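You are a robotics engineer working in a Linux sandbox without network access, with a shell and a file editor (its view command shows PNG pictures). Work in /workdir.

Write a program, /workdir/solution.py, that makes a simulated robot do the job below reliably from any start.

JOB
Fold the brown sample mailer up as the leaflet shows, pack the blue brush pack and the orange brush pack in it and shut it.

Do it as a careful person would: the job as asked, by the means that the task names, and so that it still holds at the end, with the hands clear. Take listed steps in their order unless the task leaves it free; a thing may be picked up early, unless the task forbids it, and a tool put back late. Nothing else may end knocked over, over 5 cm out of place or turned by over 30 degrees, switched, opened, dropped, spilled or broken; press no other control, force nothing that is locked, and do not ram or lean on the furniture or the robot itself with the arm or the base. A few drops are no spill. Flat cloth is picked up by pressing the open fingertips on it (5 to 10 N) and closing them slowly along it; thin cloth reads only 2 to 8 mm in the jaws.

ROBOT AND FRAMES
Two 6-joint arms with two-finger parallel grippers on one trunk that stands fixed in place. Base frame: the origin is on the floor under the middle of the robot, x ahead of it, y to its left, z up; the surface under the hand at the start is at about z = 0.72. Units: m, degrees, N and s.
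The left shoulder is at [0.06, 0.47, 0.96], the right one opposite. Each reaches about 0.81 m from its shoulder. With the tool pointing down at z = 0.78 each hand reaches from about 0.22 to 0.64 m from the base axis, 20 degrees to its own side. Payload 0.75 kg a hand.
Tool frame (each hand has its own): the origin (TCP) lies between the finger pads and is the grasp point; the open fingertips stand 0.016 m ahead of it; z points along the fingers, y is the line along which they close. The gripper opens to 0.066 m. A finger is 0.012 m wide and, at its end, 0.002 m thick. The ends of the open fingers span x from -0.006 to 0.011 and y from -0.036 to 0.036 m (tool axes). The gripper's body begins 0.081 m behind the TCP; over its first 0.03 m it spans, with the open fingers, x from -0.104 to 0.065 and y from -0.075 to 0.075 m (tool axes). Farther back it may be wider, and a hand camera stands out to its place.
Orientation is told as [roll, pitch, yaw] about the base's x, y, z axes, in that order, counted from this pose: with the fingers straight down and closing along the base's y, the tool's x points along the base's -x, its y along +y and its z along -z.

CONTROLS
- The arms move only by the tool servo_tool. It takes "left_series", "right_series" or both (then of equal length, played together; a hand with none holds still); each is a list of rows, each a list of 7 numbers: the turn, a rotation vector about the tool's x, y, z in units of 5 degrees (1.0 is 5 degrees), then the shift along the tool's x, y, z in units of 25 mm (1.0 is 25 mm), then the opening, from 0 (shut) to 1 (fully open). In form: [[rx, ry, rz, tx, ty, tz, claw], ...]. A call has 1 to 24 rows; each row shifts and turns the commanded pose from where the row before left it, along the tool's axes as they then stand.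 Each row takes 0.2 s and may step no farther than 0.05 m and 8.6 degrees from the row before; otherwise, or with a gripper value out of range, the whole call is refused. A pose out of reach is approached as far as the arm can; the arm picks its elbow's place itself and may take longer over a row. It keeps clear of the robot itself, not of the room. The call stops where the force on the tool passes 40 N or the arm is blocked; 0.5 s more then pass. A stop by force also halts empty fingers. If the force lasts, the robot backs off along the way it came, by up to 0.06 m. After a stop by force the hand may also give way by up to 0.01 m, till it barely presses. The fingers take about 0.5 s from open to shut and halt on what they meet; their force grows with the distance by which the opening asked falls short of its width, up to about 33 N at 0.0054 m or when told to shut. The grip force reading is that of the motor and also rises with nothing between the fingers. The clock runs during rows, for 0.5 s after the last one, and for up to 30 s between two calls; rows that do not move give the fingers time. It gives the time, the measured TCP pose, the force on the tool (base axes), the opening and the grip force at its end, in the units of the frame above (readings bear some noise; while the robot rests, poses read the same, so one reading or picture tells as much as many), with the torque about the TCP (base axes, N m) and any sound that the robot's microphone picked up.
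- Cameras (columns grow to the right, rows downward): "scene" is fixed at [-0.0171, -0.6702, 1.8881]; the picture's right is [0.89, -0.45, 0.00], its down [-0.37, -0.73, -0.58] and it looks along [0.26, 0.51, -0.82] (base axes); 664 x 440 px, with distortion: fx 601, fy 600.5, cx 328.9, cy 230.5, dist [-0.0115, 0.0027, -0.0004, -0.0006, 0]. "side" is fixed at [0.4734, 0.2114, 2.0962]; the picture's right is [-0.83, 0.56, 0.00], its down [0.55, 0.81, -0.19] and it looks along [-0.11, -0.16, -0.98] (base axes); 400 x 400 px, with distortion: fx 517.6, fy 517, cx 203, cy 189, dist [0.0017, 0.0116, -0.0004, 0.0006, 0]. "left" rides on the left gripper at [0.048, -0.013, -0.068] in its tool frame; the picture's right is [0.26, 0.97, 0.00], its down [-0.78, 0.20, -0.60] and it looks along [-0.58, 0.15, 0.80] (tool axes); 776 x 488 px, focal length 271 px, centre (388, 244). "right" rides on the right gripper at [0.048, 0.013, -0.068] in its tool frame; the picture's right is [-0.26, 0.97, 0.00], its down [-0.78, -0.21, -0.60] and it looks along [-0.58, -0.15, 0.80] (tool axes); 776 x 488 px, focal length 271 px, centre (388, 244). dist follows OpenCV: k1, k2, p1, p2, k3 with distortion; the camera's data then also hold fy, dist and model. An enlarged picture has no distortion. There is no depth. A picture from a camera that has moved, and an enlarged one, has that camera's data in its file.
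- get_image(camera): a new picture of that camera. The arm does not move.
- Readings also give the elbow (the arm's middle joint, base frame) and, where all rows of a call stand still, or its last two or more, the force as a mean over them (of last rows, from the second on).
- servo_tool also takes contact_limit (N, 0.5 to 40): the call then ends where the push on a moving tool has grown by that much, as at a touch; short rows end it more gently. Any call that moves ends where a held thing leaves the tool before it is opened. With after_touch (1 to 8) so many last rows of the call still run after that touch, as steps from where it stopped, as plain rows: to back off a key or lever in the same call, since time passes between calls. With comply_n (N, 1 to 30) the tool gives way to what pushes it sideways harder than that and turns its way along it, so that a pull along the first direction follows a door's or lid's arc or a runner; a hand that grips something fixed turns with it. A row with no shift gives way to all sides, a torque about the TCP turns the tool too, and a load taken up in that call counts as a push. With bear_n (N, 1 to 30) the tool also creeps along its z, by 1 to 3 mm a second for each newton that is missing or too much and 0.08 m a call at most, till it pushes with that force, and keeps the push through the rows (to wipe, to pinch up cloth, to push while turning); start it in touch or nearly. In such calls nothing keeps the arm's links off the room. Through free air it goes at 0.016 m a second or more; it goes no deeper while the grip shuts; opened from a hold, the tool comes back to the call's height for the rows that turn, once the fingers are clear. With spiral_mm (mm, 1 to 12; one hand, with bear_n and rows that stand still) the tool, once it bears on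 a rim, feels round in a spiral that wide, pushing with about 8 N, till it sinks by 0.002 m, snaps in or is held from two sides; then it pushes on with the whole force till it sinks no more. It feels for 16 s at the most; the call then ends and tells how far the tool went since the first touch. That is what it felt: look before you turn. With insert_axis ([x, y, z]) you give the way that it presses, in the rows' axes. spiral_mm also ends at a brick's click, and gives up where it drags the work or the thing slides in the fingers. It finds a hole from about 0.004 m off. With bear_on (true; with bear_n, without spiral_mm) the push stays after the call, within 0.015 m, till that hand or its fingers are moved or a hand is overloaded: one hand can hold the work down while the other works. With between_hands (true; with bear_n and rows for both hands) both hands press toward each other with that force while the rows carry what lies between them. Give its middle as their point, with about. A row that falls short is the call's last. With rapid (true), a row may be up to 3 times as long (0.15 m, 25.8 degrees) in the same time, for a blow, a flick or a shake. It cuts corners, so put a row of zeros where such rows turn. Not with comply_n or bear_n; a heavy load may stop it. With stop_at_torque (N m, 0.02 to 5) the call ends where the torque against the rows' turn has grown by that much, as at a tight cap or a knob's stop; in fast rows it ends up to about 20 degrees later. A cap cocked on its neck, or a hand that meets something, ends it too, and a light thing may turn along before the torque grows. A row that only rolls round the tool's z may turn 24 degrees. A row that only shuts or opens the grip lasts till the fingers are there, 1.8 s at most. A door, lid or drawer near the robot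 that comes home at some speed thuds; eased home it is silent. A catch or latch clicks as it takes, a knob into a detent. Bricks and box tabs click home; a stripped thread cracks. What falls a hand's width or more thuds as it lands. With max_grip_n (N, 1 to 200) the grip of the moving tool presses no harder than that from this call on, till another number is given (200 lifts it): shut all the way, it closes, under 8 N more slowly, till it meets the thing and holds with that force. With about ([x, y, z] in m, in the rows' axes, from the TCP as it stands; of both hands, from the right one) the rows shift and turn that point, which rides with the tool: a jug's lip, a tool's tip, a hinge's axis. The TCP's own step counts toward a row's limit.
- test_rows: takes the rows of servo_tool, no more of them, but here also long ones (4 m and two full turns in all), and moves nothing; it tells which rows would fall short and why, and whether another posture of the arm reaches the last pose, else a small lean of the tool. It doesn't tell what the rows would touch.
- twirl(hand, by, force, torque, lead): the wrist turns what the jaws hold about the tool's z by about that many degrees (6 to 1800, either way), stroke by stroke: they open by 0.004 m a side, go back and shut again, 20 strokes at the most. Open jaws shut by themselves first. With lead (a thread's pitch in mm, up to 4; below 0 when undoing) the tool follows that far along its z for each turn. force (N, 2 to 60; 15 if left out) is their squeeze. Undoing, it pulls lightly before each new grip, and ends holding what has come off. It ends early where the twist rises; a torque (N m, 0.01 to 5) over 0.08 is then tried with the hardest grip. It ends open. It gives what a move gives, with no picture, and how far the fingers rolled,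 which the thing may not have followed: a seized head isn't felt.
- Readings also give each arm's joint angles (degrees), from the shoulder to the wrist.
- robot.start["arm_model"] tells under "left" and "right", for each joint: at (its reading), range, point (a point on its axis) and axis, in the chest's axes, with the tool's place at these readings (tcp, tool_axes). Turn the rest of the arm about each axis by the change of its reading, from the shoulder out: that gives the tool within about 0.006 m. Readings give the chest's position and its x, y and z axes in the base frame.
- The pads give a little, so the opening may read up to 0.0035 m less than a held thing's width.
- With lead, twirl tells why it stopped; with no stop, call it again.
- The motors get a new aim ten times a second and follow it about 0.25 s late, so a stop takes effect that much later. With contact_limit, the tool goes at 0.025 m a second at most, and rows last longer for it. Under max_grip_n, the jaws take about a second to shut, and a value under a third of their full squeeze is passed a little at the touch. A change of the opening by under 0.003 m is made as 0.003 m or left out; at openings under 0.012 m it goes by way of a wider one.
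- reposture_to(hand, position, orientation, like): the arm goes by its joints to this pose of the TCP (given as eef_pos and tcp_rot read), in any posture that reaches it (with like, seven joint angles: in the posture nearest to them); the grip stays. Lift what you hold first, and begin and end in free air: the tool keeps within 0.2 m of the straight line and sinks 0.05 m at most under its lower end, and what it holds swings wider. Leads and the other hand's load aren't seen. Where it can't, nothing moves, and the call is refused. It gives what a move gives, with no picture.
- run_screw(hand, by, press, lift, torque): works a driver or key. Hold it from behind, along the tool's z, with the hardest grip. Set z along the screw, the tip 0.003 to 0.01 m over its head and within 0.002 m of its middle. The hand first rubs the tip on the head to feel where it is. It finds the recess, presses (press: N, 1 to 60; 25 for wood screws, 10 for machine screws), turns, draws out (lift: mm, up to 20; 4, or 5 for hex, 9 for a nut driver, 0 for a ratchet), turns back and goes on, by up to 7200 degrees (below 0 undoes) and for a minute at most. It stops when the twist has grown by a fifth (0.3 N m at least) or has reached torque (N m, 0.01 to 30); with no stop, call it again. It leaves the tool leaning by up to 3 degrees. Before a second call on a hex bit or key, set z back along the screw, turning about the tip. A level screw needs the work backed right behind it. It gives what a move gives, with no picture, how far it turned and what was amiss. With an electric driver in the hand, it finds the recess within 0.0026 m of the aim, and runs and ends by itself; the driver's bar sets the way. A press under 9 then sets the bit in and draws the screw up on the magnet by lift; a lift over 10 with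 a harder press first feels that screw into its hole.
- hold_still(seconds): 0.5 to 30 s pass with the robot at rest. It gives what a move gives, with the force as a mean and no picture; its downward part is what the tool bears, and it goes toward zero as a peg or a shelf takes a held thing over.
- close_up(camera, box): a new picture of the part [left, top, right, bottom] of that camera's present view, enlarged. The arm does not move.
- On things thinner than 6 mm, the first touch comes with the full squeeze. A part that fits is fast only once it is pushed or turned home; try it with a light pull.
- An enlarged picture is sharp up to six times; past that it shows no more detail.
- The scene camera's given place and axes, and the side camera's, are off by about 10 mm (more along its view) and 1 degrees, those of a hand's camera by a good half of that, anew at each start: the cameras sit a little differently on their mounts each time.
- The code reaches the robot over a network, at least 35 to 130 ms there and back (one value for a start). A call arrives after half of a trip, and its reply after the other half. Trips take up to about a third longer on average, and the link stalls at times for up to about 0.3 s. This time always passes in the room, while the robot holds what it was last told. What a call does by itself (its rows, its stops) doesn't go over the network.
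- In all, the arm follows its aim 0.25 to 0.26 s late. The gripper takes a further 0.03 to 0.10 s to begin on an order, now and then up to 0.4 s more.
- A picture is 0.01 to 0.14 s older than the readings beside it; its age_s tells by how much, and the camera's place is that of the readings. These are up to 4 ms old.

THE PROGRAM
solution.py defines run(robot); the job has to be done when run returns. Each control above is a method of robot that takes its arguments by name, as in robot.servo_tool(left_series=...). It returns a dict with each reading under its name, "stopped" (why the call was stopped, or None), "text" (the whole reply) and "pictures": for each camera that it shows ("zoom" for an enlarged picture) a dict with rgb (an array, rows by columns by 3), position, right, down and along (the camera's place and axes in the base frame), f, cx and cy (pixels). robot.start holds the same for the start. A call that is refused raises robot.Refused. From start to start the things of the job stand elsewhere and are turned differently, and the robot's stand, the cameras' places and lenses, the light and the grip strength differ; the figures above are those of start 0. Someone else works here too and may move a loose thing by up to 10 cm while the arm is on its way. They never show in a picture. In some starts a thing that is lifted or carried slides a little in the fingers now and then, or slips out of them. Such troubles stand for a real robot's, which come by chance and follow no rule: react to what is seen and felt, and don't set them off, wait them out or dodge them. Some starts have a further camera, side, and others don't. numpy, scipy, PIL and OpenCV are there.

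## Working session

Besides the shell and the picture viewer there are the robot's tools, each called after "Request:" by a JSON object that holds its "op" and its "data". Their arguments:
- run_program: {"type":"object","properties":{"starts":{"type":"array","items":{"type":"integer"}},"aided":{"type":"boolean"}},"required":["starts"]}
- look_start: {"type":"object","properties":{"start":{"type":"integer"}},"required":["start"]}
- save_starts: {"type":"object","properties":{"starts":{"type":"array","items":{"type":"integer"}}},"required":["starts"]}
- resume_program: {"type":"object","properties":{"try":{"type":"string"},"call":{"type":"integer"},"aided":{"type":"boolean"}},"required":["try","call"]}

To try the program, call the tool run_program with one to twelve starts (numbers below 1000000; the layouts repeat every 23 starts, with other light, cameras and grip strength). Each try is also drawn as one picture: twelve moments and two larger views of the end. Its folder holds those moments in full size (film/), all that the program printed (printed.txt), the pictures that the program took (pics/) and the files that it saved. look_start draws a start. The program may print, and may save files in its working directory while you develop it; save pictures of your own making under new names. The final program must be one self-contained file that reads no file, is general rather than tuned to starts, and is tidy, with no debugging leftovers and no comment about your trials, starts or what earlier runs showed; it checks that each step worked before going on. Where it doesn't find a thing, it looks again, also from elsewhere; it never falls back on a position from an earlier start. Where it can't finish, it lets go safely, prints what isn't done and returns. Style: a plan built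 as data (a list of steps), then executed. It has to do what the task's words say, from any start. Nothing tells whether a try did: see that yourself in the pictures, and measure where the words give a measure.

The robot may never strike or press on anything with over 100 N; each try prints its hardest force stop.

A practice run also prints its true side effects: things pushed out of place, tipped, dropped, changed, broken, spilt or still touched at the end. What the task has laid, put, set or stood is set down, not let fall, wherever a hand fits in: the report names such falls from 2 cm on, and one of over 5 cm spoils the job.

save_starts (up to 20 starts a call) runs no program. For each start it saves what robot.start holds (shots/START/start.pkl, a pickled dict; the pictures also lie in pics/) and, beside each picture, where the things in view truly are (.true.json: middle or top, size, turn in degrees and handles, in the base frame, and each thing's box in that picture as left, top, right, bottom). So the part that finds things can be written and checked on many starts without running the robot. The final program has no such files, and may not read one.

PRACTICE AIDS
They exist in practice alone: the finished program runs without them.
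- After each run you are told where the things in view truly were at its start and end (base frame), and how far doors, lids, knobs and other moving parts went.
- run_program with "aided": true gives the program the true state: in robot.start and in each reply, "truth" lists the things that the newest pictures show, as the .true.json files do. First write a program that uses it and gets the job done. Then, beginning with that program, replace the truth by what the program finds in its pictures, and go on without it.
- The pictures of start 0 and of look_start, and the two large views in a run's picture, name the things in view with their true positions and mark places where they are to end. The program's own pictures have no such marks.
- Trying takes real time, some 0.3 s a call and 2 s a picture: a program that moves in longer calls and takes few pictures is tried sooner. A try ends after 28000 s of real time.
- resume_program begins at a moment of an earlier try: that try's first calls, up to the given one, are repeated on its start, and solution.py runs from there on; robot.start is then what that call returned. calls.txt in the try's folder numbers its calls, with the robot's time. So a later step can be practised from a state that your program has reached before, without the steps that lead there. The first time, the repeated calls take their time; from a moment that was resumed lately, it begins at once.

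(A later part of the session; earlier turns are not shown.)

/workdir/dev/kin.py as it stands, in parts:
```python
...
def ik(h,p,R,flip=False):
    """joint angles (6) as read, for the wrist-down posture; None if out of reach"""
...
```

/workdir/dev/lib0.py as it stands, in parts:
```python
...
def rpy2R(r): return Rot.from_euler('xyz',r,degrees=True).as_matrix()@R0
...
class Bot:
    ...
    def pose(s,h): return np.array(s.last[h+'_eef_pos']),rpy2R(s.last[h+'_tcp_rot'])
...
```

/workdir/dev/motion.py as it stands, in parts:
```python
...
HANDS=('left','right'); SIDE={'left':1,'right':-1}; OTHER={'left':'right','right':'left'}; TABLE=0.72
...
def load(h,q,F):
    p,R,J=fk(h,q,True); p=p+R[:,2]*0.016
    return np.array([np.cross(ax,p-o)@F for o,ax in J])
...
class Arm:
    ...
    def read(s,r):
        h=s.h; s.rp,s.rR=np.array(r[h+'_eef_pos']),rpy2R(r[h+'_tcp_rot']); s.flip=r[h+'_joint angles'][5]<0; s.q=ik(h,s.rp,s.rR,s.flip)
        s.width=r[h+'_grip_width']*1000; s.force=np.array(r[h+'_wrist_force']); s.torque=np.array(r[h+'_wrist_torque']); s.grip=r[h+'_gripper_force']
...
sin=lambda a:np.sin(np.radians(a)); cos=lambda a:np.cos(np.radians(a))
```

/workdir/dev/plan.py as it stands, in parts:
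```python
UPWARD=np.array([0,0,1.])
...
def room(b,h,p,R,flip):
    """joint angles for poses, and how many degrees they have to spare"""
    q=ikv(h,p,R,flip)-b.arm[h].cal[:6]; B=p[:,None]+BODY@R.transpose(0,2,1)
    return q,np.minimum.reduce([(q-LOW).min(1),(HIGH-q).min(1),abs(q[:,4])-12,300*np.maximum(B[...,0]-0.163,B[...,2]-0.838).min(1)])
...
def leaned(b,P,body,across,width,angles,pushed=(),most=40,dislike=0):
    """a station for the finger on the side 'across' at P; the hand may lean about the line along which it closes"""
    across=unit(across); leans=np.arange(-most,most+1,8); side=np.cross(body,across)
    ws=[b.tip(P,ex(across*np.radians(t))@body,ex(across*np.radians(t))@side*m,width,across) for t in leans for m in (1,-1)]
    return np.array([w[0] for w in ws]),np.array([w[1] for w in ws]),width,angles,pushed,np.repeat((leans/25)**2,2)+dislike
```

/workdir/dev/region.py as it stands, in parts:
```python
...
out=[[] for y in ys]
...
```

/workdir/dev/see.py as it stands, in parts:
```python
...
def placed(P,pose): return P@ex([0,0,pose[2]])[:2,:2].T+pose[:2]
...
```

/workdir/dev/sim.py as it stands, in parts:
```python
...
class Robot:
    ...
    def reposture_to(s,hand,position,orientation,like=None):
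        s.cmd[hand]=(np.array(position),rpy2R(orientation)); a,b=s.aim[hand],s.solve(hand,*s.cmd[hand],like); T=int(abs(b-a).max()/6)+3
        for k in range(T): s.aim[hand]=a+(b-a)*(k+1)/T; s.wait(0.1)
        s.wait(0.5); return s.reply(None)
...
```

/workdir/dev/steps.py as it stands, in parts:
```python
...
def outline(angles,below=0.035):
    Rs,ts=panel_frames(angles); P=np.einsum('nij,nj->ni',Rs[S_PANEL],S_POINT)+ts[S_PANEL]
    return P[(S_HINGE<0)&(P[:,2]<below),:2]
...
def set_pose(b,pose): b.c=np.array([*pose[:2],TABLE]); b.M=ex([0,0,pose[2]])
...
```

```bash
cd /workdir/runs/044_start12 && cat log.txt; ls pics | wc -l
```

```text
== 0 survey 0.0 0 real 0
scene [ 0.372   0.088  30.0022] 0.88913584 0.7185965
   shot left 159/161 0.18 True
   shot left 136/137 0.28 True
   shot left 102/102 0.09 True
   shot left 203/216 0.20 True
   shot left 225/230 0.16 True
   shot left 144/148 0.16 True
   shot left 132/134 0.17 True
   vs truth [ 7.3 -0.6] -0.1 [-0.   0.3 -0.4 -0.2 -1.4  3.5  0.2 -0.4 -0.1  1.8  0.4  6.5] [ 0.  0.  0. -0.  0.  0.  0.  0.  0.  0.  0.  0.]
   shot right 169/178 0.18 True
   shot right 130/131 0.23 True
   shot right 89/89 0.15 True
   shot right 230/230 0.16 True
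   shot right 150/151 0.14 True
   shot right 190/191 0.11 True
   shot right 176/176 0.12 True
   vs truth [ 4.8 -2.6] -0.5 [ 0.4  0.3 -0.4 -0.2 -1.4  3.4  0.2 -0.4 -0.1  1.8  0.4  6.5] [-1.   0.2 -0.1  1.1  0.2 -4.8  0.4 -0.6 -0.1 -7.   1.  -1.1]
== 1 drag 58.4 35 real 90
dragged [  0.355   0.15  -10.001] l[  2 118   2] F[-8 -1 13] w0 r[   2 -213    0] F[3 4 1] w0  |m [26 -9] 20 t0 
dragged [  0.355   0.15  -10.001] l[  4 121   2] F[-8 -1 11] w0 r[   6 -213    0] F[3 3 1] w0  |m [22 -5] 15 t0 
dragged [  0.355   0.15  -10.001] l[  4 125   2] F[-4 -2 10] w0 r[   7 -213    3] F[4 3 4] w0  |m [15 -3] 11 t0 
dragged [  0.355   0.15  -10.001] l[  8 124   2] F[-3  0 14] w0 r[   8 -215    3] F[5 4 2] w0  |m [ 8 -2] 7 t0 
== 2 recalibrate 136.2 86 real 235
   travel left 3 40 [ 62. 242.]
   shot right 120/120 0.16 True
   travel right 3 6 [71. 36.]
   shot right 218/220 0.21 True
   shot right 142/143 0.19 True
   shot right 143/143 0.17 True
   shot right 261/262 0.26 True
   vs truth [ 6.4 -1.3] -0.4 [ 0.4  0.3 -0.4 -0.2 -1.4  3.4  0.3 -0.4 -0.1  1.8  0.4  6.4] [-1.   0.2 -0.2  1.1  0.2 -4.7  0.4 -0.6 -0.1 -6.8  0.9 -1.2]
   shot left 121/123 0.20 True
   shot left 145/257 0.92 False
   travel left 3 1 [45. 33.]
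   shot left 117/125 0.19 True
   shot left 132/132 0.16 True
   shot left 212/215 0.24 True
   travel left 3 15 [49. 48.]
   shot left 123/124 0.12 True
   vs truth [ 4.9 -0.7] -0.3 [ 0.3  0.1 -0.2 -0.1 -1.5  3.5  0.2 -0.4 -0.1  1.5  0.1  8. ] [-0.9  0.3 -0.3  1.1  0.2 -4.8  0.4 -0.6 -0.1 -6.7  0.9 -1.8]
== 3 front_wall 188.5 117 real 306
   steer 6 False [25, 21, 22, 19, 16, 11] (2,180,-90) (22,-0,-90)
pressed [ 2.9 -0.2  2.8] [-57.2  -0.2  -0. ] l[-79   0   1] F[ 3 -4 23] w60  |m [0 0] 0 t0 
bite [1.  0.3 2.9] [-53.9   0.7   0.2] l[-78   1   2] F[ 3 -1 20] w55  |m [-1  0] 0 t0 
rolled [-1.2 -0.2  4.4] [-37.5   0.2  39.2] l[-71   0  22] F[-3  2 19] w50 front=47 |m [0 0] 0 t0 
let go l[-56  -1  57] F[-1  1 -2] w66 front=20 |m [0 0] 0 t0 
after l[-55  -1 148] F[-2  0 -2] w66  |m [0 0] 0 t0 
end 215.1 128 real 351
70
```

```bash
cd /workdir/dev && cat > t11.py <<'E'
for _f in ('lib0','kin','model','motion','plan','see','look','steps'): exec(compile(open(f'/workdir/dev/{_f}.py').read(),_f,'exec'))
LAY=json.load(open('lay.json'))
class B(Rig):
    def __init__(s): s.arm={h:Arm(h) for h in HANDS}
b=B()
for n,l in enumerate(LAY):
    set_pose(b,np.array(l['m'])); out=[]
    for name,hinge,o in (('front',(-51.5,0,0),(-1,0,0)),):
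      o=np.array(o,float); hinge=np.array(hinge,float)
      for most in (0,8,16,24,32):
        best=0
        for a in range(0,60,2):
            p,R,*_=leaned(b,hinge+UPWARD*3,UPWARD*cos(a)-o*sin(a),-o*cos(a)-UPWARD*sin(a),55,{},most=most)
            if max(room(b,'left',p,R,f)[1].max() for f in (False,True))>5: best=a
            else: break
        out.append(best)
    x=placed(outline({}),np.array(l['m']))[:,0]
    print(n,np.round(l['m'][:2],3),round(np.degrees(l['m'][2])),out,x.min().round(3),x.max().round(3),np.round(l['tray'],2))
E
python3 t11.py
```

```text
0 [0.334 0.086] 28 [58, 58, 58, 58, 58] 0.183 0.604 [  0.39  -0.31 -32.  ]
1 [0.41  0.248] -13 [58, 58, 58, 58, 58] 0.278 0.688 [  0.5  -0.1 -76. ]
2 [0.348 0.292] -22 [58, 58, 58, 58, 58] 0.203 0.623 [   0.42   -0.1  -100.  ]
3 [0.324 0.267] 0 [0, 0, 0, 0, 0] 0.21 0.597 [  0.39  -0.14 150.  ]
4 [0.432 0.188] 22 [56, 58, 58, 58, 58] 0.288 0.707 [ 0.56 -0.26 33.  ]
5 [0.321 0.132] -17 [0, 0, 0, 0, 58] 0.183 0.599 [ 0.44 -0.16 54.  ]
6 [0.352 0.166] -36 [56, 56, 56, 58, 58] 0.184 0.609 [   0.38   -0.21 -161.  ]
7 [0.344 0.21 ] -11 [58, 58, 58, 58, 58] 0.214 0.622 [  0.44  -0.22 -28.  ]
8 [0.464 0.268] 17 [54, 58, 58, 58, 58] 0.326 0.742 [   0.52   -0.06 -182.  ]
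9 [0.397 0.228] -4 [58, 58, 58, 58, 58] 0.277 0.672 [   0.51   -0.12 -221.  ]
10 [0.342 0.155] 8 [58, 58, 58, 58, 58] 0.216 0.619 [  0.42  -0.26 -11.  ]
11 [0.322 0.207] -13 [0, 0, 0, 0, 0] 0.188 0.6 [ 0.4  -0.14 81.  ]
12 [0.359 0.101] 31 [58, 58, 58, 58, 58] 0.205 0.625 [   0.44   -0.24 -160.  ]
13 [0.382 0.165] 26 [58, 58, 58, 58, 58] 0.233 0.653 [  0.45  -0.24 -33.  ]
14 [0.408 0.193] 1 [54, 58, 58, 58, 58] 0.292 0.681 [   0.56   -0.18 -257.  ]
15 [0.373 0.281] -4 [58, 58, 58, 58, 58] 0.254 0.648 [ 0.49 -0.13 68.  ]
16 [0.339 0.137] 16 [58, 58, 58, 58, 58] 0.202 0.617 [  0.4   -0.25 143.  ]
17 [0.442 0.205] 18 [54, 58, 58, 58, 58] 0.302 0.719 [ 0.57 -0.17 30.  ]
18 [0.364 0.235] 1 [58, 58, 58, 58, 58] 0.248 0.637 [ 0.45 -0.2  33.  ]
19 [0.406 0.164] 4 [52, 56, 58, 58, 58] 0.286 0.681 [   0.48   -0.23 -268.  ]
20 [0.354 0.311] -20 [58, 58, 58, 58, 58] 0.211 0.63 [  0.53  -0.07 -33.  ]
21 [0.308 0.159] 14 [0, 0, 0, 0, 0] 0.173 0.586 [   0.43   -0.18 -140.  ]
22 [0.376 0.265] -5 [58, 58, 58, 58, 58] 0.255 0.652 [   0.43   -0.08 -102.  ]
```

```bash
cd /workdir && ls shots/21 shots/21/pics; python3 - <<'E'
from PIL import Image
import glob
ims=[Image.open(f).convert('RGB') for n in (21,3) for f in sorted(glob.glob(f'/workdir/shots/{n}/pics/*scene.png'))]
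W=sum(i.width for i in ims); m=Image.new('RGB',(W,ims[0].height)); x=0
for i in ims: m.paste(i,(x,0)); x+=i.width
m.save('pics/m.png')
E
```

```text
shots/21:
pics
start.pkl

shots/21/pics:
000_left.json
000_left.png
000_left.true.json
000_right.json
000_right.png
000_right.true.json
000_scene.json
000_scene.png
000_scene.true.json
000_side.json
000_side.png
000_side.true.json
```

View /workdir/pics/m.png

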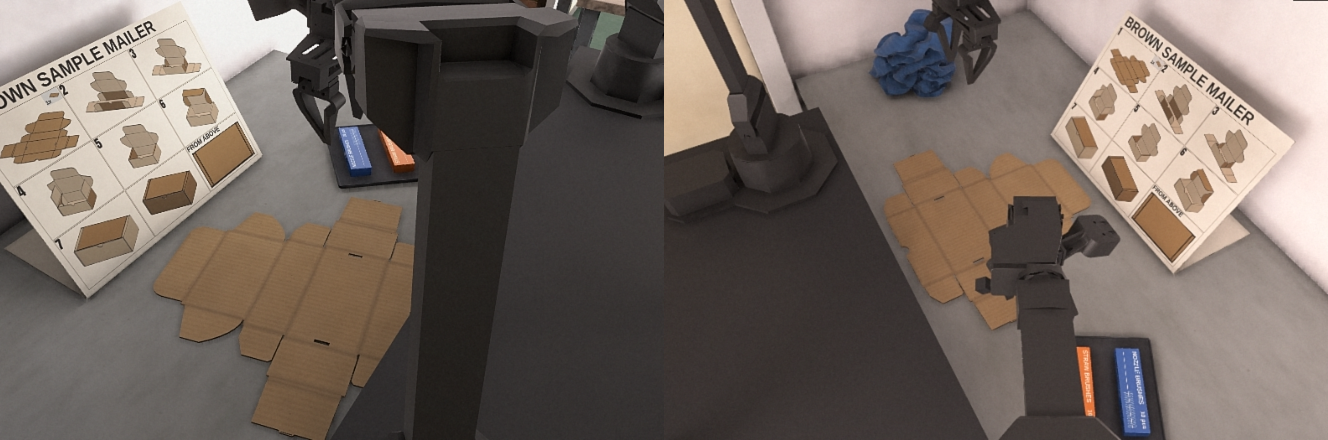

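View /workdir/runs/044_start12/film.png

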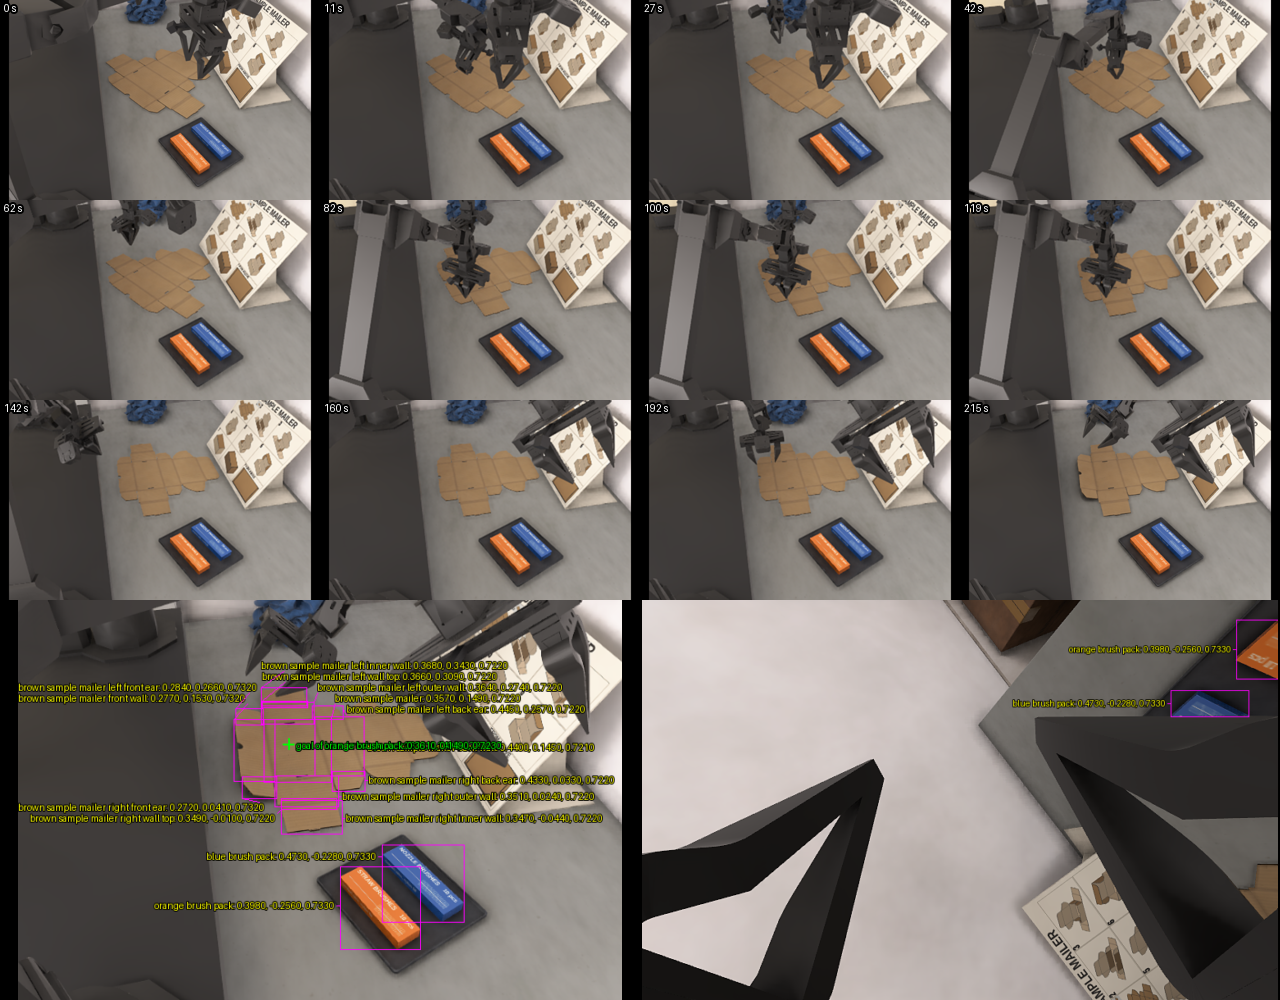

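```bash
cd /workdir/dev && python3 - <<'E'
import json,glob
import numpy as np,cv2,pickle
from PIL import Image
LAY=json.load(open('lay.json'))
print([t['name'] for t in (lambda d:d if isinstance(d,list) else d.get('things',d))(json.load(open('/workdir/shots/21/pics/000_scene.true.json'))) if 'mailer ' not in t['name']])
out=[]
for n in (3,5,11,21,0,8):
    s=pickle.load(open(f'/workdir/shots/{n}/start.pkl','rb')); pic=s['pictures'].get('side') or s['pictures']['scene']
    pic=s['pictures']['scene']
    X,Y=np.meshgrid(np.arange(0.8,0.1,-0.002),np.arange(0.55,-0.15,-0.002),indexing='ij'); d=np.stack([X,Y,X*0+.72],-1)-pic['position']; z=d@pic['along']
    im=cv2.remap(pic['rgb'],(pic['cx']+pic['f']*(d@pic['right'])/z).astype('f4'),(pic['cy']+pic['f']*(d@pic['down'])/z).astype('f4'),1)
    for x in np.arange(0.15,0.8,0.05): r=int((0.8-x)/0.002); im[r,::4]=(255,0,0); cv2.putText(im,'%.2f'%x,(0,r),0,0.35,(255,255,0))
    out.append(im)
Image.fromarray(np.vstack([np.hstack(out[:3]),np.hstack(out[3:])])).save('/workdir/pics/m.png')
E
```

```text
['brown sample mailer', 'blue brush pack', 'orange brush pack', 'black sample tray']
```

View /workdir/pics/m.png

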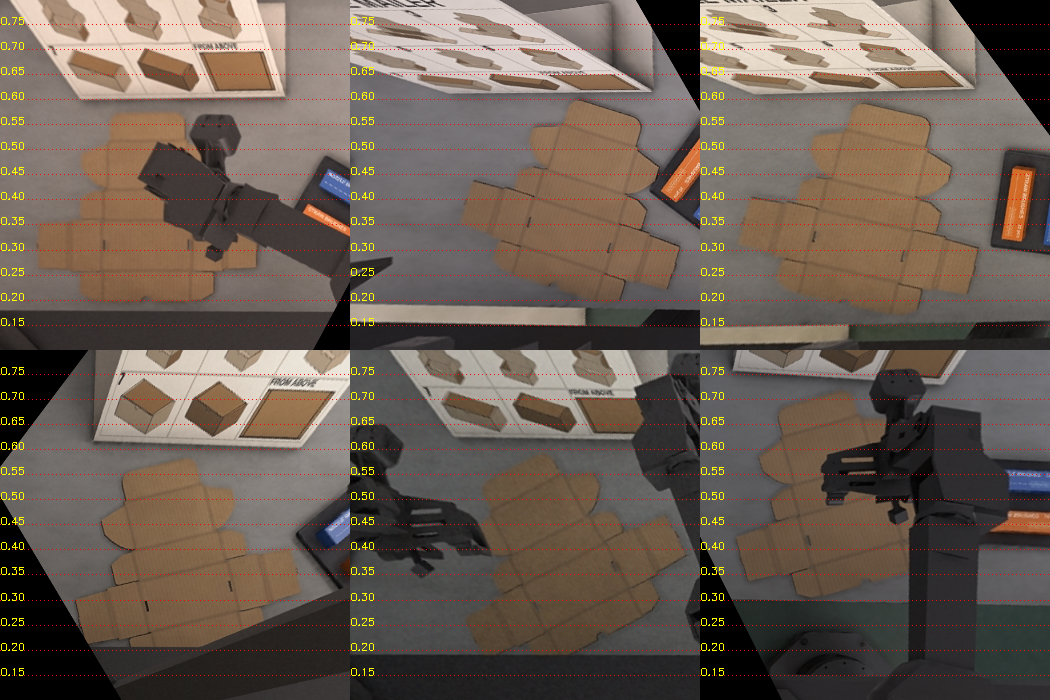

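```bash
cd /workdir/dev && cat lib0.py kin.py > ../solution.py && cat >> ../solution.py <<'E'
def run(robot):
    b=Bot(robot); f=open('log.txt','w')
    for y in (0.16,0.27):
      for yaw in (90,-90,0,180):
        R=rpy2R([0,0,yaw]); p0=np.array([0.32,y,0.90]); q=ik('left',p0,R)
        try: b.last=robot.reposture_to(hand='left',position=p0.tolist(),orientation=[0,0,yaw],like=[*q[:2],0,*q[2:]])
        except robot.Refused as e: print(y,yaw,e,file=f); continue
        p,R=b.pose('left')
        rows=[[0,0,0,*(R.T@(np.array([0.29,y,0.745])-p0)/0.025),1]]+[[0,0,0,*(R.T@[-0.005,0,0]/0.025),1]]*20
        r=robot.test_rows(left_series=[[float(x) for x in r] for r in rows]); print(y,yaw,r['text'][:700],file=f)
E
```

```text
(no output)
```

Request:
{"op": "run_program", "data": {"starts": [21], "aided": true}}

```text
start 21: the program ran to its end; ended at 22 s after 16 calls; force stops 0; side effects: none; picture: runs/045_start21/film.png
truly, at the start (base frame, m): brown sample mailer middle [0.308, 0.159, 0.721], turned -76.0 degrees; blue brush pack middle [0.461, -0.159, 0.733], turned -50.0 degrees; brown sample mailer inside top [0.312, 0.16, 0.723], turned -76.0 degrees; orange brush pack middle [0.4, -0.21, 0.733], turned -50.0 degrees; brown sample mailer back wall middle [0.389, 0.179, 0.721], turned to -0.0 degrees (shut 90.0, open 0.0); brown sample mailer front wall middle [0.228, 0.14, 0.721], turned to 0.0 degrees (shut 90.0, open 0.0); brown sample mailer right outer wall middle [0.338, 0.038, 0.721], turned to -0.0 degrees (shut 90.0, open 0.0); brown sample mailer right inner wall middle [0.354, -0.029, 0.721], turned to -0.0 degrees (shut 90.0, open 0.0); brown sample mailer right back ear middle [0.414, 0.069, 0.721], turned to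 0.0 degrees (shut 90.0, open 0.0); brown sample mailer right front ear middle [0.256, 0.031, 0.721], turned to -0.0 degrees (shut 90.0, open 0.0); brown sample mailer right wall top middle [0.346, 0.004, 0.721], turned to -0.0 degrees (shut 90.0, open 0.0); brown sample mailer left outer wall middle [0.279, 0.281, 0.721], turned to -0.0 degrees (shut 90.0, open 0.0); brown sample mailer left back ear middle [0.361, 0.288, 0.721], turned to 0.0 degrees (shut 90.0, open 0.0); brown sample mailer lid middle [0.468, 0.198, 0.721], turned to -0.0 degrees (shut 90.0, open 0.0); black sample tray middle [0.43, -0.184, 0.724], turned -140.0 degrees; brown sample mailer left front ear middle [0.203, 0.249, 0.721], turned to -0.0 degrees (shut 90.0, open 0.0)
truly, at the end (base frame, m): brown sample mailer middle [0.308, 0.159, 0.721], turned -76.0 degrees; blue brush pack middle [0.461, -0.159, 0.733], turned -50.0 degrees; brown sample mailer inside top [0.312, 0.16, 0.723], turned -76.0 degrees; orange brush pack middle [0.4, -0.21, 0.733], turned -50.0 degrees; brown sample mailer left outer wall middle [0.279, 0.281, 0.721], turned to -0.0 degrees (shut 90.0, open 0.0); brown sample mailer left back ear middle [0.361, 0.288, 0.721], turned to 0.0 degrees (shut 90.0, open 0.0); brown sample mailer left wall top middle [0.271, 0.314, 0.721], turned to -0.0 degrees (shut 90.0, open 0.0); brown sample mailer left inner wall middle [0.263, 0.347, 0.721], turned to -0.0 degrees (shut 90.0, open 0.0); brown sample mailer back wall middle [0.389, 0.179, 0.721], turned to -0.0 degrees (shut 90.0, open 0.0); brown sample mailer left front ear middle [0.203, 0.249, 0.721], turned to -0.0 degrees (shut 90.0, open 0.0); brown sample mailer left lid wing middle [0.444, 0.3, 0.721],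 turned to 0.0 degrees (shut 90.0, open 0.0); brown sample mailer front wall middle [0.228, 0.14, 0.721], turned to 0.0 degrees (shut 90.0, open 0.0); brown sample mailer lid middle [0.468, 0.198, 0.721], turned to -0.0 degrees (shut 90.0, open 0.0); brown sample mailer right back ear middle [0.414, 0.069, 0.721], turned to 0.0 degrees (shut 90.0, open 0.0); brown sample mailer tuck flap middle [0.544, 0.216, 0.721], turned to -0.0 degrees (shut 90.0, open 0.0); brown sample mailer right outer wall middle [0.338, 0.038, 0.721], turned to -0.0 degrees (shut 90.0, open 0.0)
truly, parts that move: brown sample mailer back wall turns from 90 (shut) to 0 (open) degrees: -0 at the start, -0 to -0 on the way, -0 at the end; brown sample mailer front wall turns from 90 (shut) to 0 (open) degrees: 0 at the start, 0 to 0 on the way, 0 at the end; brown sample mailer right outer wall turns from 90 (shut) to 0 (open) degrees: -0 at the start, -0 to -0 on the way, -0 at the end; brown sample mailer right inner wall turns from 90 (shut) to 0 (open) degrees: -0 at the start, -0 to -0 on the way, -0 at the end; brown sample mailer right back ear turns from 90 (shut) to 0 (open) degrees: 0 at the start, 0 to 0 on the way, 0 at the end; brown sample mailer right front ear turns from 90 (shut) to 0 (open) degrees: -0 at the start, -0 to -0 on the way, -0 at the end; brown sample mailer right wall top turns from 90 (shut) to 0 (open) degrees: -0 at the start, -0 to -0 on the way, -0 at the end; brown sample mailer left outer wall turns from 90 (shut) to 0 (open) degrees: -0 at the start, -0 to -0 on the way, -0 at the end
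```

```bash
cd /workdir/runs/045* && cat log.txt
```

```text
0.16 90 left hand would fall short: row 9, 10, 11, 12, 13, 14, 15, 16, 17, 18, 19, 20, 21 (row 9: the arm would meet the robot's body; short by 0.003 m and 0.0 degrees; no clear posture reaches the last pose from here)
0.16 -90 left hand would fall short: row 10, 11, 12, 13, 14, 15, 16, 17, 18, 19, 20, 21 (row 10: the arm would meet the robot's body; short by 0.007 m and 0.0 degrees; no clear posture reaches the last pose from here)
0.16 0 left hand would fall short: row 12, 13, 14, 15, 16, 17, 18, 19, 20, 21 (row 12: the arm would meet the robot's body; short by 0.007 m and 0.0 degrees; no clear posture reaches the last pose from here)
0.16 180 left hand would fall short: row 17, 18, 19, 20, 21 (row 17: the arm would meet the robot's body; short by 0.005 m and 0.0 degrees; no clear posture reaches the last pose from here; it does with the tool turned by [0.0, 15.0, 0.0] degrees about the base axes)
0.27 90 left hand would fall short: row 10, 11, 12, 13, 14, 15, 16, 17, 18, 19, 20, 21 (row 10: the arm would meet the robot's body; short by 0.004 m and 0.0 degrees; no clear posture reaches the last pose from here)
0.27 -90 left hand would fall short: row 10, 11, 12, 13, 14, 15, 16, 17, 18, 19, 20, 21 (row 10: the arm would meet the robot's body; short by 0.005 m and 0.0 degrees; no clear posture reaches the last pose from here)
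0.27 0 left hand would fall short: row 12, 13, 14, 15, 16, 17, 18, 19, 20, 21 (row 12: the arm would meet the robot's body; short by 0.005 m and 0.0 degrees; no clear posture reaches the last pose from here; it does with the tool turned by [0.0, 30.0, 0.0] degrees about the base axes)
0.27 180 left hand would fall short: row 17, 18, 19, 20, 21 (row 17: the arm would meet the robot's body; short by 0.003 m and 0.0 degrees; no clear posture reaches the last pose from here; it does with the tool turned by [0.0, 15.0, 0.0] degrees about the base axes)
```

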